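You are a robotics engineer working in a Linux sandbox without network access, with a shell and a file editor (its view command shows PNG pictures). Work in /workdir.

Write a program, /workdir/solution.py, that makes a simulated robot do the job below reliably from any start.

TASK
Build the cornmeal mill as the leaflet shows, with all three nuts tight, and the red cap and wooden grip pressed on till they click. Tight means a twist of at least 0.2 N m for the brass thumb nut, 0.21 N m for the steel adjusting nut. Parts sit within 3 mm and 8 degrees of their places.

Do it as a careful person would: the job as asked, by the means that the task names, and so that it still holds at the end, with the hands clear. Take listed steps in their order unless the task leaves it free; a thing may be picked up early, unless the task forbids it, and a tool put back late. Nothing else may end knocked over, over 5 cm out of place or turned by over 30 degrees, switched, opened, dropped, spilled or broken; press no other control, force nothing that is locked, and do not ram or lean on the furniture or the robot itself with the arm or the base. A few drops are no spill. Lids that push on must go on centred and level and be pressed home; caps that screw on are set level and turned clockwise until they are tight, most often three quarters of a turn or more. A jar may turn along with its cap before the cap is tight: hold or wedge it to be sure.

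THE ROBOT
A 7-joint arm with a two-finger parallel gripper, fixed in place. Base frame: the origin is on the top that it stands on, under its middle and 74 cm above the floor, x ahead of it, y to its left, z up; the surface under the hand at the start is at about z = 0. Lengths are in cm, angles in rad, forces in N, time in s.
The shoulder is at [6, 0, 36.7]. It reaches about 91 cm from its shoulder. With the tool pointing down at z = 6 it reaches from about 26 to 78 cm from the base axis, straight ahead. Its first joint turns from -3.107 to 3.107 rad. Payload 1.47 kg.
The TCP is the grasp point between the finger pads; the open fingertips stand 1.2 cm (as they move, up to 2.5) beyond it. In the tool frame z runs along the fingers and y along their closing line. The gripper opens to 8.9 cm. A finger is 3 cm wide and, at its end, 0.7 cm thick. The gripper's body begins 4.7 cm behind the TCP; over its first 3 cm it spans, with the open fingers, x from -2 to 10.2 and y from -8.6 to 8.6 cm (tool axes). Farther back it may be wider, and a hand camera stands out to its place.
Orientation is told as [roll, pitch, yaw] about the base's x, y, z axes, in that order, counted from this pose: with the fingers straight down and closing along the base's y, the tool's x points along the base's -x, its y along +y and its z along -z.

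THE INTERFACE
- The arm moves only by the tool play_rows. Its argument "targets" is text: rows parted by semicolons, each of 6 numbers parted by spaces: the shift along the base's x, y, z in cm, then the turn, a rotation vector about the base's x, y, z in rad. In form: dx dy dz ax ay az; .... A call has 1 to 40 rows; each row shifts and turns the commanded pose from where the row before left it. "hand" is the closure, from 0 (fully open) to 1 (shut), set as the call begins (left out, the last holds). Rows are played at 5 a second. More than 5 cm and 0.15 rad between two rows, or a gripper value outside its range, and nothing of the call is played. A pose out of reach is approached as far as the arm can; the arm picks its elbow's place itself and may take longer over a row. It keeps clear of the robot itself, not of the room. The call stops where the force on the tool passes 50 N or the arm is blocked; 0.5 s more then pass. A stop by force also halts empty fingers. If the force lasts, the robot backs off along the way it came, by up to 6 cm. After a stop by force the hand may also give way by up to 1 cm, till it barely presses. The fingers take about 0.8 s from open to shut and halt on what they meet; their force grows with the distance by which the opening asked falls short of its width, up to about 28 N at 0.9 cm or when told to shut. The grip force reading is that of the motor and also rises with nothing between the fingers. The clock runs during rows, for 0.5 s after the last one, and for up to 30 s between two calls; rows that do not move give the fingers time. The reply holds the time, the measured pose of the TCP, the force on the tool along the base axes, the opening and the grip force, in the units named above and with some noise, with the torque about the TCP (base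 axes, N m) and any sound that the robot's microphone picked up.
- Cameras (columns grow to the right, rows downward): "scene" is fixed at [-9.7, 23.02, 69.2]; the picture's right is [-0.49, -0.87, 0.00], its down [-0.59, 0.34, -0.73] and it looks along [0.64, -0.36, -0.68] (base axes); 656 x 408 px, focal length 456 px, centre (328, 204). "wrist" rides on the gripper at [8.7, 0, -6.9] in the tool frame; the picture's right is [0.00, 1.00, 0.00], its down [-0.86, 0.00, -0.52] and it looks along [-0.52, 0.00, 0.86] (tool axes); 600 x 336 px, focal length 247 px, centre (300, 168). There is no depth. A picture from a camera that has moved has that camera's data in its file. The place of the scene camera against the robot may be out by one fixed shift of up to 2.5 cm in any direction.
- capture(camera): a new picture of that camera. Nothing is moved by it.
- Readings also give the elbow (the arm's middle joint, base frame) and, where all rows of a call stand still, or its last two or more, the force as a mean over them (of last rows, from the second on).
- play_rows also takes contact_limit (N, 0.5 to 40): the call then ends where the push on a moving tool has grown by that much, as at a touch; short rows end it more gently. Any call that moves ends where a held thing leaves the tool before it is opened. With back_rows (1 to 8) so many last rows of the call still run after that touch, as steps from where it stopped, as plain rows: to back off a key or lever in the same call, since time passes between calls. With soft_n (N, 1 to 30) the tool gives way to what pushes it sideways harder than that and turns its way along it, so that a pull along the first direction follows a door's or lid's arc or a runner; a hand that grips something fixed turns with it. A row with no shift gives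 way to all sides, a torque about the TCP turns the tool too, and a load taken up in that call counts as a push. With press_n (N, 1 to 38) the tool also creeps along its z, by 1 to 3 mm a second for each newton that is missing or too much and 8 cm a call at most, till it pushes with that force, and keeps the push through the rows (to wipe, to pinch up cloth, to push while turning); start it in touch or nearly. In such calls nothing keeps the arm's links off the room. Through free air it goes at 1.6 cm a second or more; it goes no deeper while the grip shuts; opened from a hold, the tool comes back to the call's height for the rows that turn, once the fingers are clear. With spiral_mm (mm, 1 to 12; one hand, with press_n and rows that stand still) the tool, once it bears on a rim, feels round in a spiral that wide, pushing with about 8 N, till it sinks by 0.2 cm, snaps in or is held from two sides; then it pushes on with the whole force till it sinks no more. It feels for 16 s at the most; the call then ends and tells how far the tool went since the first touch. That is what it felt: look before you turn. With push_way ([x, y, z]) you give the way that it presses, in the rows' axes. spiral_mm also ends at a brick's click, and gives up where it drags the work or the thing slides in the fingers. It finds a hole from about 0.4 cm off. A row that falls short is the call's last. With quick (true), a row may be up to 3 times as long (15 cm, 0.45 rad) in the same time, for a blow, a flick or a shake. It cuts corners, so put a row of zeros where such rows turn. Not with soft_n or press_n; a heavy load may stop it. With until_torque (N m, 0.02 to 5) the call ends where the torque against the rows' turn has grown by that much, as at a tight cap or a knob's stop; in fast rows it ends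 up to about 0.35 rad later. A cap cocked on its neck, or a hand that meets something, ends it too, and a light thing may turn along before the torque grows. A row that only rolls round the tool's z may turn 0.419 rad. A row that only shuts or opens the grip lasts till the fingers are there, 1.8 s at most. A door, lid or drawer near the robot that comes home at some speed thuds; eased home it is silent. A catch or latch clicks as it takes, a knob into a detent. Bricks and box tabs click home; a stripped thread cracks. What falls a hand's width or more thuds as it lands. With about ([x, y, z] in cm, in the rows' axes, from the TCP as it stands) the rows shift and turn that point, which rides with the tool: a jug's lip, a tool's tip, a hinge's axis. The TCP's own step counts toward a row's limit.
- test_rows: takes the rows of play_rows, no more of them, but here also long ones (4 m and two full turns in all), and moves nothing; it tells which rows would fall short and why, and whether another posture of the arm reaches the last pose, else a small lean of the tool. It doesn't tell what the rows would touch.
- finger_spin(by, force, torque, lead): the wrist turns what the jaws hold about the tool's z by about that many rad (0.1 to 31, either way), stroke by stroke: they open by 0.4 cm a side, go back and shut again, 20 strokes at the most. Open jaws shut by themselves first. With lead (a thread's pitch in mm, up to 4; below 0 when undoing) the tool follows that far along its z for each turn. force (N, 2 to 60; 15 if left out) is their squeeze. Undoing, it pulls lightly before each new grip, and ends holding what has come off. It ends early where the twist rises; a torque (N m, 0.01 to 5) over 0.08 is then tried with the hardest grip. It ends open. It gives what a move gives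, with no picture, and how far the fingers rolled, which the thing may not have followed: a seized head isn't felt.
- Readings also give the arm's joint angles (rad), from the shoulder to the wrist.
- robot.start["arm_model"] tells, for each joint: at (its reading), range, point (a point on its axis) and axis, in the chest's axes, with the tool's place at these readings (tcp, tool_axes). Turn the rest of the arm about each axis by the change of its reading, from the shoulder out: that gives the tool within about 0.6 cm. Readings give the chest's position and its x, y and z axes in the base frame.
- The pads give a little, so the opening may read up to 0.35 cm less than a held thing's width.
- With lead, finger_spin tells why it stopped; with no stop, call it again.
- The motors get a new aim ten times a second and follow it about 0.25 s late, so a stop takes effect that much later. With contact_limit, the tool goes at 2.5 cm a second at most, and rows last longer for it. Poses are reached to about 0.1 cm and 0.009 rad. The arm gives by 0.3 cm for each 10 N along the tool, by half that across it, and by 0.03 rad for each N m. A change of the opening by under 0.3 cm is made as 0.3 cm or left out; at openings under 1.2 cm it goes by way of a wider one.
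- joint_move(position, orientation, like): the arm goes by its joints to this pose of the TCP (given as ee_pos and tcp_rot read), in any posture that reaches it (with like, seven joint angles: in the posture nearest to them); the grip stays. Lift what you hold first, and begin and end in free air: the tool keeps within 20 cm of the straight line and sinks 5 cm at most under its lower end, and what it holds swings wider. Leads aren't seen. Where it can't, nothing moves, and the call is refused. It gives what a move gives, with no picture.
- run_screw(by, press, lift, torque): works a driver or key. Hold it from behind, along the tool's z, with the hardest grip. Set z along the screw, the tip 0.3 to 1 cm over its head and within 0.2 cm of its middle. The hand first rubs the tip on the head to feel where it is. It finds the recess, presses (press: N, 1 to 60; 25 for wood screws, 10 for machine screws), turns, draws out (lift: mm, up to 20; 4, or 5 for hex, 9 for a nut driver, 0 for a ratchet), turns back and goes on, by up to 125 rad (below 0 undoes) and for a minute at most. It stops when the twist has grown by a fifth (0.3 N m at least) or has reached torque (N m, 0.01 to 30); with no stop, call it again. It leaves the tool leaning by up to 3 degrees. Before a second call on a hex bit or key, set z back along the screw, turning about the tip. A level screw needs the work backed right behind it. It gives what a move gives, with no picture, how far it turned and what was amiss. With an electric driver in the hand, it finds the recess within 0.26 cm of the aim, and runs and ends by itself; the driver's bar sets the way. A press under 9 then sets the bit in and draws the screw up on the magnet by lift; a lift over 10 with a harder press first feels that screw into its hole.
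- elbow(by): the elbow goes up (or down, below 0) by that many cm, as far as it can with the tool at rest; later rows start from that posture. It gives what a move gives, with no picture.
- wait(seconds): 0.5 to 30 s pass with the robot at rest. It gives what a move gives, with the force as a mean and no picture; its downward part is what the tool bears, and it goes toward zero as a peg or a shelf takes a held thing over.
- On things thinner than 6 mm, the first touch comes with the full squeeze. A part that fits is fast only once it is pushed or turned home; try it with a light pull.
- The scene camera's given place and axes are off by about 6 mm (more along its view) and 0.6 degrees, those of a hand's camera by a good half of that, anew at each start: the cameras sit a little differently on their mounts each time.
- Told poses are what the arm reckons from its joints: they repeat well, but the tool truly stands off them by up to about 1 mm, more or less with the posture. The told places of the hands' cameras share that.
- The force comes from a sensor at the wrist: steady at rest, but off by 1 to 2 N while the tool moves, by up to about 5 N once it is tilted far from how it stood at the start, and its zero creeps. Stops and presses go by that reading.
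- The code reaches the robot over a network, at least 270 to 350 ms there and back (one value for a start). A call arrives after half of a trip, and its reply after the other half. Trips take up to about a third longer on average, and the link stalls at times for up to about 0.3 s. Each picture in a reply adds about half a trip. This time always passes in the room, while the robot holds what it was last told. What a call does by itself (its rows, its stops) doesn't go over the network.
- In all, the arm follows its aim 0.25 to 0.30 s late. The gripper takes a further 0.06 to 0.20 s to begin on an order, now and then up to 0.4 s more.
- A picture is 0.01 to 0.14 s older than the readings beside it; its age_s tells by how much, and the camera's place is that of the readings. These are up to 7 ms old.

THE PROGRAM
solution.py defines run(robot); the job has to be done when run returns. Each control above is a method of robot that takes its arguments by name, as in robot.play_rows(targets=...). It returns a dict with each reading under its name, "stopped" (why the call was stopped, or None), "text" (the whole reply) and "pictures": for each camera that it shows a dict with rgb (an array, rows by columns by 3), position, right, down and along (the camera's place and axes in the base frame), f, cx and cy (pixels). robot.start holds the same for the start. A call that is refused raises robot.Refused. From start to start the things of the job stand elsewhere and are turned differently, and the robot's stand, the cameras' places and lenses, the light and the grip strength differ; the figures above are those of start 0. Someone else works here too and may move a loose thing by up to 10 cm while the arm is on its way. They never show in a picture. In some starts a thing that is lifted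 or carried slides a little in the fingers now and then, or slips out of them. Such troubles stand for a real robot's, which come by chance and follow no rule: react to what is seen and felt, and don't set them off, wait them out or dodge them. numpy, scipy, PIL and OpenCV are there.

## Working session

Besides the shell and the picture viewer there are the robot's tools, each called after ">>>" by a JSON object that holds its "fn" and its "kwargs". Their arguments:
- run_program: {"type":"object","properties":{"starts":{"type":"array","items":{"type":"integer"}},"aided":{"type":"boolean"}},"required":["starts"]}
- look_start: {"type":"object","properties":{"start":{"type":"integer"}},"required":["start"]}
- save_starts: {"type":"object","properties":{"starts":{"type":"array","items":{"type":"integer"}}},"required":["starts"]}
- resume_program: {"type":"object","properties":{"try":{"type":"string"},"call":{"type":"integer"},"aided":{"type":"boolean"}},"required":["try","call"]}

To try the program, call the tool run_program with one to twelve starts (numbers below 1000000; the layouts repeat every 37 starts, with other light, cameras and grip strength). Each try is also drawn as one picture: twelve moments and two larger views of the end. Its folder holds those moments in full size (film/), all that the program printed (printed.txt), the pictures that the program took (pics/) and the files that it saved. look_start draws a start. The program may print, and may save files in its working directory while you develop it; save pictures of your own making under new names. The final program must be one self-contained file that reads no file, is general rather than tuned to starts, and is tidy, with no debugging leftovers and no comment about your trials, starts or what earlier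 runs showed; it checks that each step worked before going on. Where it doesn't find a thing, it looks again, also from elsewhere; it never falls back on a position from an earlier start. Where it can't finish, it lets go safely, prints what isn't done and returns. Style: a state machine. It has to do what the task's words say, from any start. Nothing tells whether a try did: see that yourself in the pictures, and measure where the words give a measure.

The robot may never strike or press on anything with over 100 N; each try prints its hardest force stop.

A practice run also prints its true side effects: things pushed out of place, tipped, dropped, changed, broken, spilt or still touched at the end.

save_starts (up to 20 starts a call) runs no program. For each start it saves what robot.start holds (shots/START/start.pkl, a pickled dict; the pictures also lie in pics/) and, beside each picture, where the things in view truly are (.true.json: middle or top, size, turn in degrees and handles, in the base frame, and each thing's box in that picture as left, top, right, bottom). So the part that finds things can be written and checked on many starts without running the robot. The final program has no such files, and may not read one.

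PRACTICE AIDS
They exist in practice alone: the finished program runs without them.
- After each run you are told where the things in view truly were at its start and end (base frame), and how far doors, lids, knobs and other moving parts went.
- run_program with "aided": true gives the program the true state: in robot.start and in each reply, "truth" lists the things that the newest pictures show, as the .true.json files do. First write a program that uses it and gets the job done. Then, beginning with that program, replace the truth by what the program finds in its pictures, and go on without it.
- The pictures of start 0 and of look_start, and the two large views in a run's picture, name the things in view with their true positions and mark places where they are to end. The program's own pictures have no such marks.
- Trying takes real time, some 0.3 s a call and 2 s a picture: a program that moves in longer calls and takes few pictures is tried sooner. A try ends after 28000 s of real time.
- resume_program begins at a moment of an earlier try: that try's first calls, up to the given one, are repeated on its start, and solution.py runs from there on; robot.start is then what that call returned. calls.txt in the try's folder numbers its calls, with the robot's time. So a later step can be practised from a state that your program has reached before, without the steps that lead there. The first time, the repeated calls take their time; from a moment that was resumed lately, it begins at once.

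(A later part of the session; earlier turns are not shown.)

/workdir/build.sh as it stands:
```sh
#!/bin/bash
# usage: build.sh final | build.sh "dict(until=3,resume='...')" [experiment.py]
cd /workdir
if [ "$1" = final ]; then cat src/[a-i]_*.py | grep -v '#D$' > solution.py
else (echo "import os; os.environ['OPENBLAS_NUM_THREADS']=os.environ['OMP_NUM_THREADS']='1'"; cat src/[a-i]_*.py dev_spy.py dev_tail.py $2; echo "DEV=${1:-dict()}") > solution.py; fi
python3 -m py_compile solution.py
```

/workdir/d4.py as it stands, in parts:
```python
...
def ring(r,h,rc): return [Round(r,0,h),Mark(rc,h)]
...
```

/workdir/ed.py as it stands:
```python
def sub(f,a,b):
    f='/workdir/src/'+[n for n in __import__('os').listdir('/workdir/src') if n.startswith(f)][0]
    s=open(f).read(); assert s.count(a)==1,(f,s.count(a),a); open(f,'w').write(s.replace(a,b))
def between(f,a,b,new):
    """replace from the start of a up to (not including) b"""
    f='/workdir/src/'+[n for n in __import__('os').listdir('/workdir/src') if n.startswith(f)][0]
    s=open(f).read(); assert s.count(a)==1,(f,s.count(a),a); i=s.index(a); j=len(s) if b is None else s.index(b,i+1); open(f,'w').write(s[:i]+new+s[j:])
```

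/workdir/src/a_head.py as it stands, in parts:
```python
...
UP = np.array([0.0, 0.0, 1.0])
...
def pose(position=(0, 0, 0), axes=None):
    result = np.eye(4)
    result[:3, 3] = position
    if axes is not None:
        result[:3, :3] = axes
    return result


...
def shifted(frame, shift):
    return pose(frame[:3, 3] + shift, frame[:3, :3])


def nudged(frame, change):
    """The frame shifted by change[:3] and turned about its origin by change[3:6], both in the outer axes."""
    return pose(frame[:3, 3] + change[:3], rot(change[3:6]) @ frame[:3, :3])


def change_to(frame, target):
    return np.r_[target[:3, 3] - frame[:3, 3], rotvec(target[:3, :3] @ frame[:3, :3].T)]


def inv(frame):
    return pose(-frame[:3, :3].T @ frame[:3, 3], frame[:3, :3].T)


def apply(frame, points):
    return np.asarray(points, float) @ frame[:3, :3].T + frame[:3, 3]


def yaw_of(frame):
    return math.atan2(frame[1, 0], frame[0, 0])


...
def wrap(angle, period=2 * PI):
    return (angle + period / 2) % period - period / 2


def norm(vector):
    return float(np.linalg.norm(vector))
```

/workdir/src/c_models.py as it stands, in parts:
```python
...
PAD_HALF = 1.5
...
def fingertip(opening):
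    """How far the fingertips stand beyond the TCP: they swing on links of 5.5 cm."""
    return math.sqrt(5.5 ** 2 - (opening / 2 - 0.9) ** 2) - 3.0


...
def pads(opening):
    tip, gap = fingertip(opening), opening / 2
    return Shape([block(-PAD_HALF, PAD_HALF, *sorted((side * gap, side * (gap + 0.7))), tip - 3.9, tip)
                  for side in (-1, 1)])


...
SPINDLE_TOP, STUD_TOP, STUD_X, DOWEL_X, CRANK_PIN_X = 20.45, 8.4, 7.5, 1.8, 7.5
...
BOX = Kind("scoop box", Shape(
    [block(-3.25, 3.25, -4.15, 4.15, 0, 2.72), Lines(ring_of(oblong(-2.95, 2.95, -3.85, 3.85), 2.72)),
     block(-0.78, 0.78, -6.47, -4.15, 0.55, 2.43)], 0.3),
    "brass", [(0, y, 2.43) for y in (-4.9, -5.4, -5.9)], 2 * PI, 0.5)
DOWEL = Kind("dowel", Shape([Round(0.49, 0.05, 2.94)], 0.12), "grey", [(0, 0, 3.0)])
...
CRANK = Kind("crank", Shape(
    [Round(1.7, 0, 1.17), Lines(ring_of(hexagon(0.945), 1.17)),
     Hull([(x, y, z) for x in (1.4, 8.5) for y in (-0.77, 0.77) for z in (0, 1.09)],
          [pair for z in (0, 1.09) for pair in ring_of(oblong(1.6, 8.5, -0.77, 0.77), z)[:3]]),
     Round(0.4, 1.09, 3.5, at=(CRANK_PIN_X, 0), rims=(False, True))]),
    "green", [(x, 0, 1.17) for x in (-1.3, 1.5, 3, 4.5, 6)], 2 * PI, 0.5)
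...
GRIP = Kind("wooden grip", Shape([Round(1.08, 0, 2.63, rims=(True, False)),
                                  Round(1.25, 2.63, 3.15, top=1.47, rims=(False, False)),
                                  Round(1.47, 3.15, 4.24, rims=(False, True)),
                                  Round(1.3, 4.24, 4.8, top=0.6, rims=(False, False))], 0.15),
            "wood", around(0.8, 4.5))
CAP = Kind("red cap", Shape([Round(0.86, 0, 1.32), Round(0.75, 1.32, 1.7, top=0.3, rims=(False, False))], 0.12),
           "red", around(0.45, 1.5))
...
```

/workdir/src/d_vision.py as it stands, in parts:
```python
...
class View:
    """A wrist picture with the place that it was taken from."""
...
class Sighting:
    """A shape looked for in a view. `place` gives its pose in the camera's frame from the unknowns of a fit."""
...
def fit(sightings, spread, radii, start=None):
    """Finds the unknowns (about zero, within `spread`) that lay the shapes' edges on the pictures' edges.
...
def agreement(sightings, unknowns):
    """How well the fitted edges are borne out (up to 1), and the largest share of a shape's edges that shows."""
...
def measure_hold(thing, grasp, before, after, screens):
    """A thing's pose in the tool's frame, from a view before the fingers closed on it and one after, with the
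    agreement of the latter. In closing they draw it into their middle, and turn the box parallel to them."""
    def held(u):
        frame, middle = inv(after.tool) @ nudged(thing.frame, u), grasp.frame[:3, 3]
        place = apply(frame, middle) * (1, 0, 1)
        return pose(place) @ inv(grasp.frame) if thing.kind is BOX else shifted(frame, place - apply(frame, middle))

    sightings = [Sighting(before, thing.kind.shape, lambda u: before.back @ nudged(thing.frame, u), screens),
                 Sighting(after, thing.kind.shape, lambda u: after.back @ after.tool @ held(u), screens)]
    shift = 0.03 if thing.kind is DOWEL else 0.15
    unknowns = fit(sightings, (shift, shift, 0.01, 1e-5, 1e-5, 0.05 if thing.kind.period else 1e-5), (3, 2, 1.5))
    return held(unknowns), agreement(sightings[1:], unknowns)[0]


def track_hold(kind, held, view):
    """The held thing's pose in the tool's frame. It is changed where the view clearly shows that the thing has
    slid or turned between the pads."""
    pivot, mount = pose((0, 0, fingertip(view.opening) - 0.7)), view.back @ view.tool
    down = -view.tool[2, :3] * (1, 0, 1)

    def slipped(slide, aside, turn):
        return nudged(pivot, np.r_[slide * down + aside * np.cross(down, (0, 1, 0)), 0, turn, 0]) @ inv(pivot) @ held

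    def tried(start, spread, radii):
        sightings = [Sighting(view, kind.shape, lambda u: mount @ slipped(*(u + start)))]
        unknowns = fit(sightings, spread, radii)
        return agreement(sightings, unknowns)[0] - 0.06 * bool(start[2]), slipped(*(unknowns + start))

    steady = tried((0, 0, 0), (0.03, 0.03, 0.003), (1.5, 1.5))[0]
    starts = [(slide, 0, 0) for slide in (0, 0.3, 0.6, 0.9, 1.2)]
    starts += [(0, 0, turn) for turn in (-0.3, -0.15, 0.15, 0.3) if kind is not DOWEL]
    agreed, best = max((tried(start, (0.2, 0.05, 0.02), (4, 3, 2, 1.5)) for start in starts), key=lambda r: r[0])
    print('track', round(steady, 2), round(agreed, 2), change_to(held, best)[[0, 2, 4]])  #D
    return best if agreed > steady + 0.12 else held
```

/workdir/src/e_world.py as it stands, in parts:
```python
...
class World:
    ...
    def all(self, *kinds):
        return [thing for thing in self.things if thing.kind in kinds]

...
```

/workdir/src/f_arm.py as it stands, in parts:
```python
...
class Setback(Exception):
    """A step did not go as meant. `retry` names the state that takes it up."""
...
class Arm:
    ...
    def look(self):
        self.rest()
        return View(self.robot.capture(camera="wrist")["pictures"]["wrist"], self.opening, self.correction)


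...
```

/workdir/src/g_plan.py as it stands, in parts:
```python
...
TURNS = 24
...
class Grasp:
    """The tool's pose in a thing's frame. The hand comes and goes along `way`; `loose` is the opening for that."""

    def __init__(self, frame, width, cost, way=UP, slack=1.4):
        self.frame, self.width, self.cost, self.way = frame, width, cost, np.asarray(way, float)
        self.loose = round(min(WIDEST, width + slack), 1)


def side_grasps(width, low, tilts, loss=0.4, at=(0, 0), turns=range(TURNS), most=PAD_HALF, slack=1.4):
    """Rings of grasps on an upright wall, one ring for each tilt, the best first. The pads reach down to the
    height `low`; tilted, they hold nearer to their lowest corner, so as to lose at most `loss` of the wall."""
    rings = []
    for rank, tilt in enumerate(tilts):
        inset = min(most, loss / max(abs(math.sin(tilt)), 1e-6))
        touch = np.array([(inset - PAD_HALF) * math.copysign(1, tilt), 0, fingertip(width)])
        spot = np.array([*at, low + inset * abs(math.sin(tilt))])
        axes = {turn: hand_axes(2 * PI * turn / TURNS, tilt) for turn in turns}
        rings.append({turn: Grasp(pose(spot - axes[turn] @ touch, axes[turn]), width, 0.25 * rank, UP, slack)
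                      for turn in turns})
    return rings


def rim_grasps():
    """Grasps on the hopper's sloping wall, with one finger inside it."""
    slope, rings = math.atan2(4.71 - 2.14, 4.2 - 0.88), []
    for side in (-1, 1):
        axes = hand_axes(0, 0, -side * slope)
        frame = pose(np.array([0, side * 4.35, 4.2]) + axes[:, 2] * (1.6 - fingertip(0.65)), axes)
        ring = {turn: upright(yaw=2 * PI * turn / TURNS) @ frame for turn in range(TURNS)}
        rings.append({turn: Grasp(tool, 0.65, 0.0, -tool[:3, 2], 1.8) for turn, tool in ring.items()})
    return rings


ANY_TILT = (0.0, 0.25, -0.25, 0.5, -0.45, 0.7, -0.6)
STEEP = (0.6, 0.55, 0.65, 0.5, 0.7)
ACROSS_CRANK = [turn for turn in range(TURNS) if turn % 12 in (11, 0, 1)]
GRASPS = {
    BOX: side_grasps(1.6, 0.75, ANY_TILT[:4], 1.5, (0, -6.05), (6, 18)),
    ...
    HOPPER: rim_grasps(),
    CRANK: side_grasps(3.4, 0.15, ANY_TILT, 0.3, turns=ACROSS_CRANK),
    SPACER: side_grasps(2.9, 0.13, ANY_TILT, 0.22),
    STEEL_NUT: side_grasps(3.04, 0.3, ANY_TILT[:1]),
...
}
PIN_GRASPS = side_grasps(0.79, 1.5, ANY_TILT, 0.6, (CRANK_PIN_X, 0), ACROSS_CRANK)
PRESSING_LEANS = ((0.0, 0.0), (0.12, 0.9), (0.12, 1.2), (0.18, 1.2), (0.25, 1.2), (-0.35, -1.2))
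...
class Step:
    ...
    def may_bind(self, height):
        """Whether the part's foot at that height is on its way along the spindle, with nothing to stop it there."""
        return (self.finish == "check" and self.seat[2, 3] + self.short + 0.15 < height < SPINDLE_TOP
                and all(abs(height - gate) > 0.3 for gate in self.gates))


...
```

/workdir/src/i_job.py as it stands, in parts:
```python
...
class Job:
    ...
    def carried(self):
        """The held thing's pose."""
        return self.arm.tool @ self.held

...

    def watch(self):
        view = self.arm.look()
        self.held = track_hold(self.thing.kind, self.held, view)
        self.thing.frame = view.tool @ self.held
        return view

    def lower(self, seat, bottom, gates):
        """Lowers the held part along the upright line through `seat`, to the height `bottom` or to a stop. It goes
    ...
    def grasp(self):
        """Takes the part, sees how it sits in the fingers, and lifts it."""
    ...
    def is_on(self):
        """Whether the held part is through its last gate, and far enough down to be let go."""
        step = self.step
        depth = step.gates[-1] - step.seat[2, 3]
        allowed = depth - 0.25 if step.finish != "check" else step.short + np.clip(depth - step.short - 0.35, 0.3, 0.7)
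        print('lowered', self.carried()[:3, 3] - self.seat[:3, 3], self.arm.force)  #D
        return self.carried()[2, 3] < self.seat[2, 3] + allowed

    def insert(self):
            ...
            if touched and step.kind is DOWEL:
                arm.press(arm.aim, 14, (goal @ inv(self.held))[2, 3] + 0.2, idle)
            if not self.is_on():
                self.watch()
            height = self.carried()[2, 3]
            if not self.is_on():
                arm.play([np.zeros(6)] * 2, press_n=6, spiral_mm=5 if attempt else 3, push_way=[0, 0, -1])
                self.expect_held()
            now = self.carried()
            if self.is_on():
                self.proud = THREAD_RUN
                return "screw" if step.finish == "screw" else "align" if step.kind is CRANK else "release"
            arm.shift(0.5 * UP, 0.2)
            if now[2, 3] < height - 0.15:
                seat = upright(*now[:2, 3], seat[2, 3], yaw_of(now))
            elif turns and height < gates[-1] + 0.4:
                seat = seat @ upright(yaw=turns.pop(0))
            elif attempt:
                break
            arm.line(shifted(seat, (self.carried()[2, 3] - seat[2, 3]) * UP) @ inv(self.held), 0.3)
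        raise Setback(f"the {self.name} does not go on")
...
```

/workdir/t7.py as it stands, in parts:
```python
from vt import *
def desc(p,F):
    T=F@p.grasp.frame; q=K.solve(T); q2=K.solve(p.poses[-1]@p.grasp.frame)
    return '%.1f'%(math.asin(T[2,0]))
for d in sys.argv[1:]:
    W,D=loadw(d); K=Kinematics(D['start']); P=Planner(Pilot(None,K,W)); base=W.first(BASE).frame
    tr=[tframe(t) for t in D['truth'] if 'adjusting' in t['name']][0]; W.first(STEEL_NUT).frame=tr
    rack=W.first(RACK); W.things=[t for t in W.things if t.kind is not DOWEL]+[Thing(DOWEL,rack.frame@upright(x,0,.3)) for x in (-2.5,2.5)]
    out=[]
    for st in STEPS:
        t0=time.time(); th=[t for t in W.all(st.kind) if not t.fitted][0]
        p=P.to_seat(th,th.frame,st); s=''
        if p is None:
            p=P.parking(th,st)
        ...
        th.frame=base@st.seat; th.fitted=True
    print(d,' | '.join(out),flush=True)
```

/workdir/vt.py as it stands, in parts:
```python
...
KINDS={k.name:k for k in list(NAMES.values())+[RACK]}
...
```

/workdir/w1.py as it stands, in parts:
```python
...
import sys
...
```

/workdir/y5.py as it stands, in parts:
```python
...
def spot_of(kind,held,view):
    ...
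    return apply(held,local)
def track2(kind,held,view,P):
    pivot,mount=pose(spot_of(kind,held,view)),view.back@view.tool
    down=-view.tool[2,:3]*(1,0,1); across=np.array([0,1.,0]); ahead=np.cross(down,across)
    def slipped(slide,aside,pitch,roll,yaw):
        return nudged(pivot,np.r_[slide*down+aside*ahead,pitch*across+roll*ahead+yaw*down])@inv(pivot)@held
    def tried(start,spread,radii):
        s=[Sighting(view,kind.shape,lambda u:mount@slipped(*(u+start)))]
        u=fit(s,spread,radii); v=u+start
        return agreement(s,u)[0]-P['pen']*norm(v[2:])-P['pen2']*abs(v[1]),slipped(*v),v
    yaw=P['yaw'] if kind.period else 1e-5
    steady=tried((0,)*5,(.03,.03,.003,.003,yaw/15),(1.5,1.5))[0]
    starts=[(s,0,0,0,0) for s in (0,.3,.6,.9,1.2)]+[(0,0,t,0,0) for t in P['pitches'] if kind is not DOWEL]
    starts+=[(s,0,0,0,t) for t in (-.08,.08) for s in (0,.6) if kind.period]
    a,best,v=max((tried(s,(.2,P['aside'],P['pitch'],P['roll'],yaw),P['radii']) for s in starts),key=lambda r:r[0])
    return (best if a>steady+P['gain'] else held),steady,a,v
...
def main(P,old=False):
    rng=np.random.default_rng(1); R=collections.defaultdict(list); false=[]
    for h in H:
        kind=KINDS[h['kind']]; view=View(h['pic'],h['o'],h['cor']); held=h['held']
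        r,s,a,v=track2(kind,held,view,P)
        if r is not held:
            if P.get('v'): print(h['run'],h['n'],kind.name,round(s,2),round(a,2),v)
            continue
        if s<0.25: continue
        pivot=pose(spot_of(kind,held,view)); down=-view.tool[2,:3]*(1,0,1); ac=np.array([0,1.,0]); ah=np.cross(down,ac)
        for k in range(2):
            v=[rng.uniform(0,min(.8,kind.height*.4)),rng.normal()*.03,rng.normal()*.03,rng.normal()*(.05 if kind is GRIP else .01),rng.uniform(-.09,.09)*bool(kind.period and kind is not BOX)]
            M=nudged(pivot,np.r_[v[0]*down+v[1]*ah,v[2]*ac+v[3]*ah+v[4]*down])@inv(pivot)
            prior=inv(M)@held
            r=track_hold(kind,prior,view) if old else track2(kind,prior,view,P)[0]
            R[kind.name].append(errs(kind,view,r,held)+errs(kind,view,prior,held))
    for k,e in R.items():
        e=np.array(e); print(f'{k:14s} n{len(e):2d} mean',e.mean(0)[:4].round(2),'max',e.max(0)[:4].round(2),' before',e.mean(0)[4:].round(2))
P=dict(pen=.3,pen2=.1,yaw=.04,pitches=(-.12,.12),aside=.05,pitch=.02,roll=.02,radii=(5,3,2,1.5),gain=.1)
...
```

```bash
cd /workdir && cat > e1.py <<'EOF'
exec(open('ed.py').read())
between('d_','def track_hold',None,'''def track_hold(kind, grasp, held, view):
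    """The held thing's pose in the tool's frame, and how well the view agrees with it. The pose is changed only where
    the view clearly shows that the thing has slid or turned between the pads."""
    pivot, mount = pose(apply(held, grasp.spot + 0.4 * UP)), view.back @ view.tool
    down, across = -view.tool[2, :3] * (1, 0, 1), np.array([0, 1.0, 0])
    ahead, play = np.cross(down, across), 0.04 if kind.period else 1e-5

    def slipped(slide, aside, pitch, roll, yaw):
        change = np.r_[slide * down + aside * ahead, pitch * across + roll * ahead + yaw * down]
        return nudged(pivot, change) @ inv(pivot) @ held

    def tried(start, spread, radii):
        sightings = [Sighting(view, kind.shape, lambda u: mount @ slipped(*(u + start)))]
        unknowns = fit(sightings, spread, radii)
        slip = unknowns + start
        doubt = 0.04 * abs(slip[0]) + 0.1 * abs(slip[1]) + 0.3 * norm(slip[2:])
        return agreement(sightings, unknowns)[0] - doubt, slipped(*slip)

    steady = tried(np.zeros(5), (0.03, 0.03, 0.003, 0.003, play / 15), (1.5, 1.5))[0]
    starts = [(slide, 0, 0, 0, 0) for slide in (0, 0.3, 0.6, 0.9, 1.2)]
    starts += [(0, 0, pitch, 0, 0) for pitch in (-0.25, -0.12, 0.12, 0.25) if kind is not DOWEL]
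    starts += [(slide, 0, 0, 0, yaw) for slide in (0, 0.6) for yaw in (-0.08, 0.08) if kind.period]
    fits = [tried(start, (0.2, 0.05, 0.02, 0.02, play), (5, 3, 2, 1.5)) for start in starts]
    agreed, best = max(fits, key=lambda found: found[0])
    print('track', round(steady, 2), round(agreed, 2), change_to(held, best), 'SLID' if agreed > steady + 0.1 else '')  #D
    return (best, agreed) if agreed > steady + 0.1 else (held, steady)


''')
sub('d_','''and turn the box parallel to them."""
    def held(u):
        frame, middle = inv(after.tool) @ nudged(thing.frame, u), grasp.frame[:3, 3]
        place = apply(frame, middle) * (1, 0, 1)
        return pose(place) @ inv(grasp.frame) if thing.kind is BOX else shifted(frame, place - apply(frame, middle))
''','''and turn flat sides parallel to them."""
    def held(u):
        frame, middle = inv(after.tool) @ nudged(thing.frame, u), grasp.frame[:3, 3]
        place = apply(frame, middle) * (1, 0, 1)
        if thing.kind in (BOX, CRANK):
            return pose(place) @ inv(grasp.frame)
        return shifted(frame, place - apply(frame, middle))
''')
sub('g_','''    """The tool's pose in a thing's frame. The hand comes and goes along `way`; `loose` is the opening for that."""

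    def __init__(self, frame, width, cost, way=UP, slack=1.4):
        self.frame, self.width, self.cost, self.way = frame, width, cost, np.asarray(way, float)
''','''    """The tool's pose in a thing's frame, with the lowest `spot` of the thing that is between the pads. The hand
    comes and goes along `way`; `loose` is the opening for that."""

    def __init__(self, frame, spot, width, cost, way=UP, slack=1.4):
        self.frame, self.spot, self.width, self.cost, self.way = frame, spot, width, cost, way
''')
sub('g_','''turns=range(TURNS), most=PAD_HALF, slack=1.4):''','''turns=range(TURNS), most=PAD_HALF, slack=1.4, cost=0.0):''')
sub('g_','''        rings.append({turn: Grasp(pose(spot - axes[turn] @ touch, axes[turn]), width, 0.25 * rank, UP, slack)
                      for turn in turns})''','''        rings.append({turn: Grasp(pose(spot - each @ touch, each), spot, width, cost + 0.25 * rank, UP, slack)
                      for turn, each in axes.items()})''')
sub('g_','''        rings.append({turn: Grasp(tool, 0.65, 0.0, -tool[:3, 2], 1.8) for turn, tool in ring.items()})''',
'''        rings.append({turn: Grasp(tool, apply(tool, (0, 0, fingertip(0.65) - 0.2)), 0.65, 0.0, -tool[:3, 2], 1.8)
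                      for turn, tool in ring.items()})''')
sub('g_','''    CRANK: side_grasps(3.4, 0.15, ANY_TILT, 0.3, turns=ACROSS_CRANK),
''','''    CRANK: (side_grasps(3.1, 0.15, (0.01, 0.25, 0.5, 0.7), 0.3, turns=(2, 22), most=0.95)
            + side_grasps(3.1, 0.15, (-0.01, -0.25, -0.45, -0.6), 0.3, turns=(10, 14), most=0.95)
            + side_grasps(1.54, 0.15, ANY_TILT, 0.3, (3.5, 0), (0, 12), cost=0.5)),
''')
sub('g_','''ACROSS_CRANK = [turn for turn in range(TURNS) if turn % 12 in (11, 0, 1)]
''','')
sub('g_','(CRANK_PIN_X, 0), ACROSS_CRANK)','(CRANK_PIN_X, 0), (0, 1, 11, 12, 13, 23))')
sub('g_','''        return (self.finish == "check" and self.seat[2, 3] + self.short + 0.15 < height < SPINDLE_TOP
                and all(abs(height - gate) > 0.3 for gate in self.gates))''','''        lowest = self.gates[-1] if self.key else self.seat[2, 3] + self.short + 0.15
        return (self.finish == "check" and lowest < height < SPINDLE_TOP
                and all(abs(height - gate) > 0.3 for gate in self.gates))''')
sub('i_','''    def watch(self):
        view = self.arm.look()
        self.held = track_hold(self.thing.kind, self.held, view)
        self.thing.frame = view.tool @ self.held
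''','''    def watch(self):
        view = self.arm.look()
        self.held, agreed = track_hold(self.thing.kind, self.plan.grasp, self.held, view)
        self.thing.frame = view.tool @ self.held
        if agreed < 0.25 and self.thing.kind is not DOWEL and not self.plan.then and self.setbacks < 4:
            raise Setback(f"the {self.name} sits askew in the fingers")
''')
sub('i_','''            now = self.carried()
            if self.is_on():
''','''            now = self.carried()
            if norm((now - self.seat)[:2, 3]) > 0.75:
                raise Setback(f"the {self.name} has slid off its seat")
            if self.is_on():
''')
EOF
python3 e1.py && ./build.sh "dict(save=('insert','screw','press','aim','recover','seek'))" && cat y4.py && cat > y6.py <<'EOF'
exec(open('y5.py').read().split("def track2")[0])
import builtins,types
_p=print
def print(*a):
    if a[0]!='track': _p(*a)
def errs(kind,view,A,B):
    A,B=view.tool@A,view.tool@B
    return norm((A-B)[:2,3]),abs(A[2,3]-B[2,3]),math.degrees(math.acos(min(1,A[:3,2]@B[:3,2]))),abs(math.degrees(wrap(yaw_of(A)-yaw_of(B)))) if kind.period else 0
rng=np.random.default_rng(1); R=collections.defaultdict(list); AG=collections.defaultdict(list)
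for h in H:
    kind=KINDS[h['kind']]; view=View(h['pic'],h['o'],h['cor']); held=h['held']
    g=types.SimpleNamespace(spot=apply(inv(held),spot_of(kind,held,view))-.4*UP)
    r,a=track_hold(kind,g,held,view); AG[kind.name].append(a)
    if r is not held:
        print(h['run'],h['n'],kind.name,round(a,2),change_to(held,r)); continue
    if a<.25: print('LOW',h['run'],h['n'],kind.name,round(a,2)); continue
    pivot=pose(spot_of(kind,held,view)); down=-view.tool[2,:3]*(1,0,1); ac=np.array([0,1.,0]); ah=np.cross(down,ac)
    for k in range(1):
        v=[rng.uniform(0,min(.8,kind.height*.4)),rng.normal()*.03,rng.normal()*.03,rng.normal()*(.05 if kind is GRIP else .01),rng.uniform(-.09,.09)*bool(kind.period and kind is not BOX)]
        M=nudged(pivot,np.r_[v[0]*down+v[1]*ah,v[2]*ac+v[3]*ah+v[4]*down])@inv(pivot)
        prior=inv(M)@held
        r=track_hold(kind,g,prior,view)[0]
        R[kind.name].append(errs(kind,view,r,held)+errs(kind,view,prior,held))
for k,e in R.items():
    e=np.array(e); print(f'{k:14s} n{len(e):2d} mean',e.mean(0)[:4].round(2),'max',e.max(0)[:4].round(2),' before',e.mean(0)[4:].round(2),'agree',np.round(np.percentile(AG[k],[0,50]),2))
EOF
export OMP_NUM_THREADS=1 OPENBLAS_NUM_THREADS=1; (time python3 y6.py) > y6.out 2>&1 & python3 t7.py 010_start0 010_start2 010_start13 010_start15 010_start16 010_start18 | tail -40; wait; cat y6.out
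```

```text
exec(open('w1.py').read())
out=[]
for run in '038_start5 038_start6 038_start7 045_start0 045_start2 045_start4 045_start8 045_start9 045_start16'.split():
    W,D=loadw(run); last=None
    for (p,o),t in zip(D['pics'],D['tags']):
        if t['state'] in('aim','slide','park') and t['held'] is not None:
            kind=STEPS[t['done']].kind
            out.append(dict(run=run,n=t['n'],kind=kind.name,pic=p,o=o,cor=D['cor'],held=t['held'],grasp=t['grasp'],truth=[x for x in t['truth'] if NAMES.get(x['name']) is kind]))
pickle.dump(out,open('holds.pkl','wb')); print(len(out))
010_start0 adjusting PARK(-0.2 at [47. 11.]) 0.0 4s
010_start2 thumb nut PARK(-0.3 at [30. 37.]) 0.0 5s | spacer NONE 6s
010_start13 thumb nut PARK(-0.3 at [41. 17.]) 0.0 4s | adjusting PARK(-0.2 at [41. 17.]) 0.0 4s
010_start15 
010_start16 thumb nut PARK(-0.3 at [30. 37.]) 0.0 3s | spacer NONE 4s | adjusting PARK(-0.2 at [30. 37.]) 0.0 4s
010_start18 spacer NONE 6s | adjusting PARK(-0.2 at [25. 41.]) 0.0 5s
038_start5 164 dowel 0.29 [-0.036 -0.006 -0.118  0.003  0.006 -0.001]
LOW 045_start0 109 dowel 0.21
045_start2 165 dowel 0.36 [-0.053  0.008 -0.138 -0.003  0.005  0.001]
LOW 045_start4 666 crank 0.25
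045_start8 159 dowel 0.31 [-0.026  0.    -0.085 -0.     0.005  0.   ]
045_start8 321 housing 0.7 [-0.37   0.02   0.418 -0.039 -0.012  0.051]
045_start8 712 crank 0.77 [ 0.081 -0.002 -0.095  0.003 -0.006 -0.002]
LOW 045_start9 109 dowel 0.2
045_start9 631 hopper 0.64 [ 0.155  0.026  0.919 -0.005  0.029 -0.   ]
LOW 045_start9 728 crank 0.18
045_start9 938 wooden grip 0.51 [-0.02   0.179 -0.129 -0.051 -0.002 -0.013]
045_start16 156 dowel 0.36 [-0.029 -0.029 -0.11   0.011  0.007 -0.005]
045_start16 675 hopper 0.68 [-0.054  0.072  0.288 -0.014 -0.013 -0.   ]
045_start16 707 crank 0.68 [ 0.076 -0.006 -0.084  0.019  0.001 -0.052]
045_start16 811 adjusting nut 0.68 [ 0.032 -0.001  0.198  0.002 -0.001 -0.   ]
scoop box      n 9 mean [0.05 0.1  0.89 0.28] max [0.1  0.25 1.91 0.83]  before [0.03 0.5  0.92 0.  ] agree [0.55 0.61]
dowel          n12 mean [0.05 0.06 0.99 0.  ] max [0.13 0.16 2.63 0.  ]  before [0.06 0.19 1.02 0.  ] agree [0.2  0.33]
lower burr     n 9 mean [0.02 0.11 0.88 0.52] max [0.06 0.41 2.62 2.26]  before [0.03 0.5  1.04 2.36] agree [0.72 0.83]
bearing        n 9 mean [0.03 0.19 1.18 0.  ] max [0.07 0.33 2.42 0.  ]  before [0.03 0.19 1.18 0.  ] agree [0.68 0.74]
upper burr     n 9 mean [0.07 0.13 0.63 1.59] max [0.19 0.49 1.78 3.97]  before [0.17 0.41 1.57 2.46] agree [0.57 0.59]
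housing        n 8 mean [0.02 0.06 0.25 0.13] max [0.07 0.1  0.49 0.37]  before [0.09 0.43 0.97 2.77] agree [0.67 0.72]
thumb nut      n21 mean [0.03 0.04 1.13 0.  ] max [0.09 0.22 2.97 0.  ]  before [0.04 0.38 1.42 0.  ] agree [0.53 0.63]
hopper         n 7 mean [0.14 0.08 0.9  0.  ] max [0.38 0.24 2.8  0.  ]  before [0.24 0.26 1.11 0.  ] agree [0.56 0.64]
crank          n 6 mean [0.06 0.06 2.28 1.02] max [0.13 0.11 6.92 1.96]  before [0.03 0.28 1.44 2.56] agree [0.18 0.63]
spacer         n 8 mean [0.05 0.08 2.32 0.  ] max [0.11 0.23 3.92 0.  ]  before [0.05 0.13 2.18 0.  ] agree [0.7  0.73]
adjusting nut  n11 mean [0.03 0.08 0.67 0.  ] max [0.07 0.22 1.61 0.  ]  before [0.04 0.2  0.95 0.  ] agree [0.54 0.67]
wooden grip    n 7 mean [0.14 0.06 2.94 0.  ] max [0.37 0.16 7.34 0.  ]  before [0.2  0.42 4.04 0.  ] agree [0.48 0.53]
red cap        n 7 mean [0.04 0.12 2.21 0.  ] max [0.07 0.27 6.96 0.  ]  before [0.03 0.32 1.35 0.  ] agree [0.34 0.41]

real	0m42.794s
user	0m34.086s
sys	0m0.473s
```

```bash
cd /workdir && cat > e1.py <<'EOF'
exec(open('ed.py').read())
sub('d_','''    starts += [(slide, 0, 0, 0, yaw)''','''    starts += [(0, 0, 0, roll, 0) for roll in (-0.08, 0.08) if kind in (GRIP, CAP, CRANK)]
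    starts += [(slide, 0, 0, 0, yaw)''')
EOF
python3 e1.py && ./build.sh "dict(save=('insert','screw','press','aim','recover','seek'))" && export OMP_NUM_THREADS=1 OPENBLAS_NUM_THREADS=1 && python3 y6.py | tail -5; cat sb.sh
```

```text
crank          n 6 mean [0.07 0.06 2.59 0.98] max [0.13 0.11 6.92 1.96]  before [0.03 0.28 1.44 2.56] agree [0.18 0.63]
spacer         n 8 mean [0.05 0.08 2.32 0.  ] max [0.11 0.23 3.92 0.  ]  before [0.05 0.13 2.18 0.  ] agree [0.7  0.73]
adjusting nut  n11 mean [0.03 0.08 0.67 0.  ] max [0.07 0.22 1.61 0.  ]  before [0.04 0.2  0.95 0.  ] agree [0.54 0.67]
wooden grip    n 7 mean [0.08 0.06 1.76 0.  ] max [0.29 0.12 6.29 0.  ]  before [0.2  0.42 4.04 0.  ] agree [0.48 0.53]
red cap        n 7 mean [0.04 0.12 2.21 0.  ] max [0.07 0.27 6.96 0.  ]  before [0.03 0.32 1.35 0.  ] agree [0.34 0.41]
#!/bin/bash
# sb.sh run... : setbacks and notable lines
for r in "$@"; do echo "--- $r"; awk '/^  #/{n=$1} /^== /{st=$3" "$4} /^[a-z]+: |^wriggled|^Not done|^The mill|^Traceback|Error|^refresh|^relocate/{print n, st, "|", substr($0,1,150)}' /workdir/runs/$r/log.txt; done
```

>>> {"fn": "run_program", "kwargs": {"starts": [11,12,13,14,15,18], "aided": true}}

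```text
start 11: the program ran to its end; ended at 1886 s after 1040 calls; force stops 0; side effects: none; picture: runs/046_start11/film.png
truly, at the start (base frame, cm): cornmeal mill base middle [49.7, 30.2, 10.3], turned 14.0 degrees; meal scoop box middle [30.8, 26.6, 1.8], turned 0.0 degrees; steel dowel middle [16.0, 45.5, 2.2], turned 0.0 degrees; steel dowel middle [21.0, 45.5, 2.2], turned 0.0 degrees; lower grinding burr middle [16.5, 37.5, 1.3], turned 0.0 degrees; bronze bearing middle [24.0, 37.5, 0.9], turned 0.0 degrees; upper grinding burr middle [31.2, 43.0, 4.7], turned 0.0 degrees; green burr housing middle [74.5, 44.0, 3.3], turned 0.0 degrees; cream hopper middle [82.2, 33.5, 2.5], turned 0.0 degrees; green crank middle [74.5, 8.5, 1.8], turned -30.0 degrees; black spacer middle [16.0, 23.0, 0.9], turned 0.0 degrees; brass thumb nut middle [16.0, 30.0, 1.3], turned 0.0 degrees; brass thumb nut middle [23.0, 30.0, 1.3], turned 0.0 degrees; steel adjusting nut middle [25.9, 6.7, 0.7], turned 23.0 degrees; red spindle cap middle [68.0, 26.5, 1.3], turned 0.0 degrees; wooden crank grip middle [69.0, 34.0, 2.8], turned 0.0 degrees
truly, at the end (base frame, cm): cornmeal mill base middle [49.7, 30.2, 10.3], turned 14.0 degrees; meal scoop box middle [50.2, 28.4, 2.6], turned 14.0 degrees; upper grinding burr middle [49.3, 31.9, 12.4], turned -45.0 degrees; green burr housing middle [49.3, 31.8, 9.1], turned -166.0 degrees; cream hopper middle [49.4, 31.7, 13.1], turned 59.0 degrees; green crank middle [52.7, 32.8, 17.4], turned 15.0 degrees; black spacer middle [49.2, 31.9, 17.2], turned 23.0 degrees; brass thumb nut middle [56.5, 33.7, 7.8], turned 61.0 degrees; brass thumb nut middle [42.0, 30.1, 7.8], turned 179.0 degrees; steel adjusting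 nut middle [49.3, 31.9, 18.4], turned -138.0 degrees; red spindle cap middle [49.3, 31.9, 20.4], turned -61.0 degrees; wooden crank grip middle [56.5, 33.8, 19.2], turned -1.0 degrees; mill leaflet middle [50.0, 59.7, 13.3], turned 0.0 degrees; speckled enamel tray middle [24.0, 34.0, 0.8], turned 0.0 degrees; pale yellow enamel tray middle [76.0, 34.0, 0.6], turned 0.0 degrees

start 12: the program ran to its end; ended at 2100 s after 1117 calls; force stops 0; side effects: none; picture: runs/046_start12/film.png
truly, at the start (base frame, cm): cornmeal mill base middle [56.2, -7.1, 10.3], turned -35.0 degrees; meal scoop box middle [36.0, 0.4, 1.8], turned -45.0 degrees; steel dowel middle [39.1, 24.2, 2.2], turned -45.0 degrees; steel dowel middle [42.6, 20.6, 2.2], turned -45.0 degrees; lower grinding burr middle [33.7, 18.2, 1.3], turned -45.0 degrees; bronze bearing middle [39.0, 12.9, 0.9], turned -45.0 degrees; upper grinding burr middle [47.9, 11.6, 4.7], turned -45.0 degrees; green burr housing middle [80.3, -18.0, 3.3], turned -45.0 degrees; cream hopper middle [78.3, -30.9, 2.5], turned -45.0 degrees; green crank middle [57.7, -43.0, 1.8], turned -94.0 degrees; black spacer middle [19.2, -2.2, 0.5], turned 158.0 degrees; brass thumb nut middle [28.0, 13.3, 1.3], turned -45.0 degrees; brass thumb nut middle [32.9, 8.3, 1.3], turned -45.0 degrees; steel adjusting nut middle [28.0, 3.4, 1.1], turned -45.0 degrees; red spindle cap middle [63.3, -25.8, 1.3], turned -45.0 degrees; wooden crank grip middle [69.3, -21.2, 2.8], turned -45.0 degrees
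truly, at the end (base frame, cm): cornmeal mill base middle [56.2, -7.1, 10.3], turned -35.0 degrees; meal scoop box middle [55.2, -8.5, 2.6], turned -34.0 degrees; upper grinding burr middle [57.2, -5.6, 12.4], turned -93.0 degrees; green burr housing middle [57.2, -5.7, 9.1], turned -34.0 degrees; cream hopper middle [57.3, -5.7, 13.1], turned -4.0 degrees; green crank middle [60.1, -7.7, 17.4], turned -35.0 degrees; black spacer middle [57.1, -5.6, 17.2], turned 53.0 degrees; brass thumb nut middle [63.3, -9.9, 7.8], turned 26.0 degrees; brass thumb nut middle [51.0, -1.4, 7.8], turned 159.0 degrees; steel adjusting nut middle [57.2, -5.7, 18.4], turned 100.0 degrees; red spindle cap middle [57.2, -5.7, 20.4], turned -49.0 degrees; wooden crank grip middle [63.3, -10.0, 19.2], turned -19.0 degrees; mill leaflet middle [74.1, 10.4, 13.3], turned -45.0 degrees; pale yellow enamel tray middle [74.2, -26.2, 0.6], turned -45.0 degrees; speckled enamel tray middle [36.5, 10.4, 0.8], turned -45.0 degrees

start 13: the program ran to its end; ended at 1832 s after 975 calls; force stops 0; side effects: none; picture: runs/046_start13/film.png
truly, at the start (base frame, cm): cornmeal mill base middle [49.0, -8.1, 10.3], turned 27.0 degrees; meal scoop box middle [32.9, 3.8, 1.8], turned -35.0 degrees; steel dowel middle [31.5, 27.7, 2.2], turned -35.0 degrees; steel dowel middle [35.6, 24.9, 2.2], turned -35.0 degrees; lower grinding burr middle [27.3, 20.9, 1.3], turned -35.0 degrees; bronze bearing middle [33.5, 16.6, 0.9], turned -35.0 degrees; upper grinding burr middle [42.5, 17.0, 4.7], turned -35.0 degrees; green burr housing middle [76.7, -14.5, 3.3], turned -45.0 degrees; cream hopper middle [74.7, -27.4, 2.5], turned -45.0 degrees; green crank middle [55.5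, -35.6, 1.8], turned 179.0 degrees; black spacer middle [18.7, 9.2, 0.9], turned -35.0 degrees; brass thumb nut middle [22.6, 15.0, 1.3], turned -35.0 degrees; brass thumb nut middle [28.4, 11.0, 1.3], turned -35.0 degrees; steel adjusting nut middle [24.4, 5.2, 1.1], turned -35.0 degrees; red spindle cap middle [59.8, -22.3, 1.3], turned -45.0 degrees; wooden crank grip middle [65.8, -17.7, 2.8], turned -45.0 degrees
truly, at the end (base frame, cm): cornmeal mill base middle [49.0, -8.1, 10.3], turned 27.0 degrees; meal scoop box middle [49.8, -9.8, 2.6], turned 27.0 degrees; upper grinding burr middle [48.2, -6.6, 12.4], turned 148.0 degrees; green burr housing middle [48.2, -6.7, 9.1], turned -153.0 degrees; cream hopper middle [48.3, -6.7, 13.1], turned -18.0 degrees; green crank middle [51.4, -5.0, 17.4], turned 26.0 degrees; black spacer middle [48.2, -6.6, 17.2], turned -59.0 degrees; brass thumb nut middle [54.9, -3.1, 7.8], turned -65.0 degrees; brass thumb nut middle [41.5, -10.0, 7.8], turned 112.0 degrees; steel adjusting nut middle [48.2, -6.6, 18.4], turned 0.0 degrees; red spindle cap middle [48.2, -6.6, 20.4], turned 27.0 degrees; wooden crank grip middle [55.0, -3.3, 19.2], turned -17.0 degrees; mill leaflet middle [70.8, 14.0, 13.3], turned -45.0 degrees; speckled enamel tray middle [31.5, 13.7, 0.8], turned -35.0 degrees; pale yellow enamel tray middle [70.7, -22.6, 0.6], turned -45.0 degrees

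start 14: the program ran to its end; ended at 304 s after 150 calls; force stops 0; side effects: none; picture: runs/046_start14/film.png
truly, at the start (base frame, cm): cornmeal mill base middle [54.6, -8.0, 10.3], turned -124.0 degrees; meal scoop box middle [37.1, 0.6, 1.8], turned -45.0 degrees; steel dowel middle [40.0, 24.4, 2.2], turned -45.0 degrees; steel dowel middle [43.5, 20.9, 2.2], turned -45.0 degrees; lower grinding burr middle [34.6, 18.4, 1.3], turned -45.0 degrees; bronze bearing middle [40.0, 13.1, 0.9], turned -45.0 degrees; upper grinding burr middle [48.9, 11.9, 4.7], turned -45.0 degrees; green burr housing middle [80.3, -18.0, 3.3], turned -45.0 degrees; cream hopper middle [78.3, -30.9, 2.5], turned -45.0 degrees; green crank middle [67.6, -35.5, 2.2], turned 138.0 degrees; black spacer middle [17.4, -2.1, 0.5], turned 87.0 degrees; brass thumb nut middle [29.0, 13.4, 1.3], turned -45.0 degrees; brass thumb nut middle [33.9, 8.5, 1.3], turned -45.0 degrees; steel adjusting nut middle [29.0, 3.5, 1.1], turned -45.0 degrees; red spindle cap middle [63.3, -25.8, 1.3], turned -45.0 degrees; wooden crank grip middle [69.3, -21.2, 2.8], turned -45.0 degrees
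truly, at the end (base frame, cm): cornmeal mill base middle [54.6, -8.0, 10.3], turned -124.0 degrees; meal scoop box middle [53.4, -7.2, 2.6], turned -124.0 degrees; steel dowel middle [40.0, 24.4, 2.2], turned -45.0 degrees; steel dowel middle [43.5, 20.9, 2.2], turned -45.0 degrees; lower grinding burr middle [34.6, 18.4, 1.3], turned -45.0 degrees; bronze bearing middle [40.0, 13.1, 0.9], turned -45.0 degrees; upper grinding burr middle [48.9, 11.9, 4.7], turned -45.0 degrees; green burr housing middle [80.3, -18.0, 3.3], turned -45.0 degrees; cream hopper middle [78.3, -30.9, 2.5], turned -45.0 degrees; green crank middle [67.6, -35.5, 2.2], turned 138.0 degrees; black spacer middle [17.4, -2.1, 0.5], turned 87.0 degrees; brass thumb nut middle [29.0, 13.4, 1.3], turned -45.0 degrees; brass thumb nut middle [33.9, 8.5, 1.3], turned -45.0 degrees; steel adjusting nut middle [29.0, 3.5, 1.1], turned -45.0 degrees; red spindle cap middle [63.3, -25.8, 1.3], turned -45.0 degrees; wooden crank grip middle [69.3, -21.2, 2.8], turned -45.0 degrees

start 15: the program ran to its end; ended at 1738 s after 929 calls; force stops 0; side effects: none; picture: runs/046_start15/film.png
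truly, at the start (base frame, cm): cornmeal mill base middle [57.1, -6.7, 10.3], turned -155.0 degrees; meal scoop box middle [37.3, -0.3, 1.8], turned -44.0 degrees; steel dowel middle [39.8, 23.6, 2.2], turned -44.0 degrees; lower grinding burr middle [34.6, 17.5, 1.3], turned -44.0 degrees; bronze bearing middle [40.0, 12.3, 0.9], turned -44.0 degrees; upper grinding burr middle [49.0, 11.2, 4.7], turned -44.0 degrees; green burr housing middle [81.5, -20.2, 3.3], turned -48.0 degrees; cream hopper middle [78.9, -32.9, 2.5], turned -48.0 degrees; green crank middle [62.8, -42.0, 1.8], turned -25.0 degrees; black spacer middle [24.2, 7.4, 0.9], turned -44.0 degrees; brass thumb nut middle [29.0, 12.4, 1.3], turned -44.0 degrees; brass thumb nut middle [34.1, 7.6, 1.3], turned -44.0 degrees; steel adjusting nut middle [29.2, 2.5, 1.1], turned -44.0 degrees; red spindle cap middle [64.2, -27.1, 1.3], turned -48.0 degrees; wooden crank grip middle [70.4, -22.8, 2.8], turned -48.0 degrees; pale yellow enamel tray middle [75.1, -28.0, 0.6], turned -48.0 degrees
truly, at the end (base frame, cm): cornmeal mill base middle [57.1, -6.7, 10.3], turned -155.0 degrees; meal scoop box middle [56.4, -5.4, 2.6], turned -155.0 degrees; upper grinding burr middle [57.8, -8.4, 12.4], turned -33.0 degrees; green burr housing middle [57.8, -8.2, 9.1], turned -156.0 degrees; cream hopper middle [57.9, -8.3, 13.1], turned -8.0 degrees; green crank middle [54.6, -9.8, 17.4], turned -156.0 degrees; black spacer middle [57.9, -8.3, 17.2], turned -27.0 degrees; brass thumb nut middle [51.0, -11.4, 7.8], turned -97.0 degrees; brass thumb nut middle [64.6, -5.2, 7.8], turned 99.0 degrees; steel adjusting nut middle [57.8, -8.3, 18.4], turned -86.0 degrees; red spindle cap middle [57.8, -8.3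, 20.4], turned -68.0 degrees; wooden crank grip middle [51.0, -11.4, 19.2], turned -38.0 degrees; mill leaflet middle [74.1, 10.4, 13.3], turned -45.0 degrees; pale yellow enamel tray middle [75.1, -28.0, 0.6], turned -48.0 degrees; speckled enamel tray middle [37.6, 9.8, 0.8], turned -44.0 degrees

start 18: the program ran to its end; ended at 1803 s after 953 calls; force stops 0; side effects: none; picture: runs/046_start18/film.png
truly, at the start (base frame, cm): cornmeal mill base middle [45.4, 34.2, 10.3], turned 166.0 degrees; meal scoop box middle [24.9, 26.0, 1.8], turned -2.0 degrees; steel dowel middle [15.6, 45.2, 2.2], turned -2.0 degrees; lower grinding burr middle [10.9, 37.3, 1.3], turned -2.0 degrees; bronze bearing middle [18.4, 37.1, 0.9], turned -2.0 degrees; upper grinding burr middle [25.7, 42.4, 4.7], turned -2.0 degrees; green burr housing middle [69.5, 44.0, 3.3], turned 0.0 degrees; cream hopper middle [77.2, 33.5, 2.5], turned 0.0 degrees; green crank middle [68.8, 13.8, 1.8], turned 130.0 degrees; black spacer middle [14.7, 20.4, 0.9], turned -25.0 degrees; brass thumb nut middle [10.2, 29.8, 1.3], turned -2.0 degrees; brass thumb nut middle [17.2, 29.7, 1.3], turned -2.0 degrees; steel adjusting nut middle [21.3, 12.6, 0.7], turned 153.0 degrees; red spindle cap middle [63.0, 26.5, 1.3], turned 0.0 degrees; wooden crank grip middle [64.0, 34.0, 2.8], turned 0.0 degrees
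truly, at the end (base frame, cm): cornmeal mill base middle [45.4, 34.2, 10.3], turned 166.0 degrees; meal scoop box middle [45.9, 35.9, 2.6], turned 166.0 degrees; upper grinding burr middle [44.9, 32.5, 12.4], turned -12.0 degrees; green burr housing middle [45.1, 32.5, 9.1], turned -14.0 degrees; cream hopper middle [45.1, 32.5, 13.1], turned 31.0 degrees; green crank middle [41.5, 33.4, 17.4], turned 166.0 degrees; black spacer middle [45.0, 32.4, 17.2], turned -33.0 degrees; brass thumb nut middle [52.2, 30.6, 7.8], turned -30.0 degrees; steel adjusting nut middle [45.0, 32.5, 18.4], turned -124.0 degrees; red spindle cap middle [45.0, 32.5, 20.4], turned 32.0 degrees; wooden crank grip middle [37.6, 34.3, 19.2], turned 16.0 degrees; mill leaflet middle [45.0, 59.8, 13.3], turned 0.0 degrees; pale yellow enamel tray middle [71.0, 34.0, 0.6], turned 0.0 degrees; speckled enamel tray middle [18.3, 33.6, 0.8], turned -2.0 degrees
```

```bash
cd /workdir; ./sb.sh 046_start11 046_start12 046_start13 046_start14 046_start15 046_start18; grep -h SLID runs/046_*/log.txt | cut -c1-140
```

```text
--- 046_start11
#1040   | The mill is built.
--- 046_start12
#210 lower burr | grasp: the lower burr has left the fingers
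#227 lower burr | approach: the lower burr is not where it was
#241 lower burr | aim: there is no clear way
#314 bearing  | wriggled 17.126137940014956 16.57843513709598
#1117   | The mill is built.
--- 046_start13
#975   | The mill is built.
--- 046_start14
#57 scoop box | approach: the scoop box is not where it was
#93 scoop box | push: the scoop box is not home
#101 scoop box | push: the scoop box is not home
#109 scoop box | push: the scoop box is not home
#117 scoop box | push: the scoop box is not home
#125 scoop box | push: the scoop box is not home
#133 scoop box | push: the scoop box is not home
#141 scoop box | push: the scoop box is not home
#149 scoop box | push: the scoop box is not home
#150 scoop box | Not done: scoop box, dowel, dowel, lower burr, bearing, upper burr, housing, thumb nut, thumb nut, hopper, crank, spacer, adjusting nut, wooden grip, 
--- 046_start15
#87 scoop box | push: the scoop box is not home
#271 bearing  | wriggled 17.06973239959554 16.65972769231073
#275 bearing  | wriggled 10.598666794988848 10.119727692310732
#309 upper burr | wriggled 12.840722160127152 12.38638327560468
#929   | The mill is built.
--- 046_start18
#270 bearing  | wriggled 17.053565196711805 16.593096310121226
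#314 housing  | approach: the housing is not where it was
#689 spacer  | drag: the spacer was out of reach
#700 spacer  | drag: the spacer was out of reach
#729 spacer  | wriggled 17.127372546693504 16.807380704139568
#953   | The mill is built.
track 0.09 0.33 [-0.051  0.008 -0.162 -0.003  0.007  0.001] SLID
track -0.07 0.62 [ 0.009  0.001  0.653 -0.002  0.003  0.   ] SLID
track 0.71 0.82 [-0.1   -0.001 -0.024 -0.039  0.006  0.059] SLID
track 0.36 0.64 [-0.023 -0.033  0.016 -0.026  0.001  0.05 ] SLID
```

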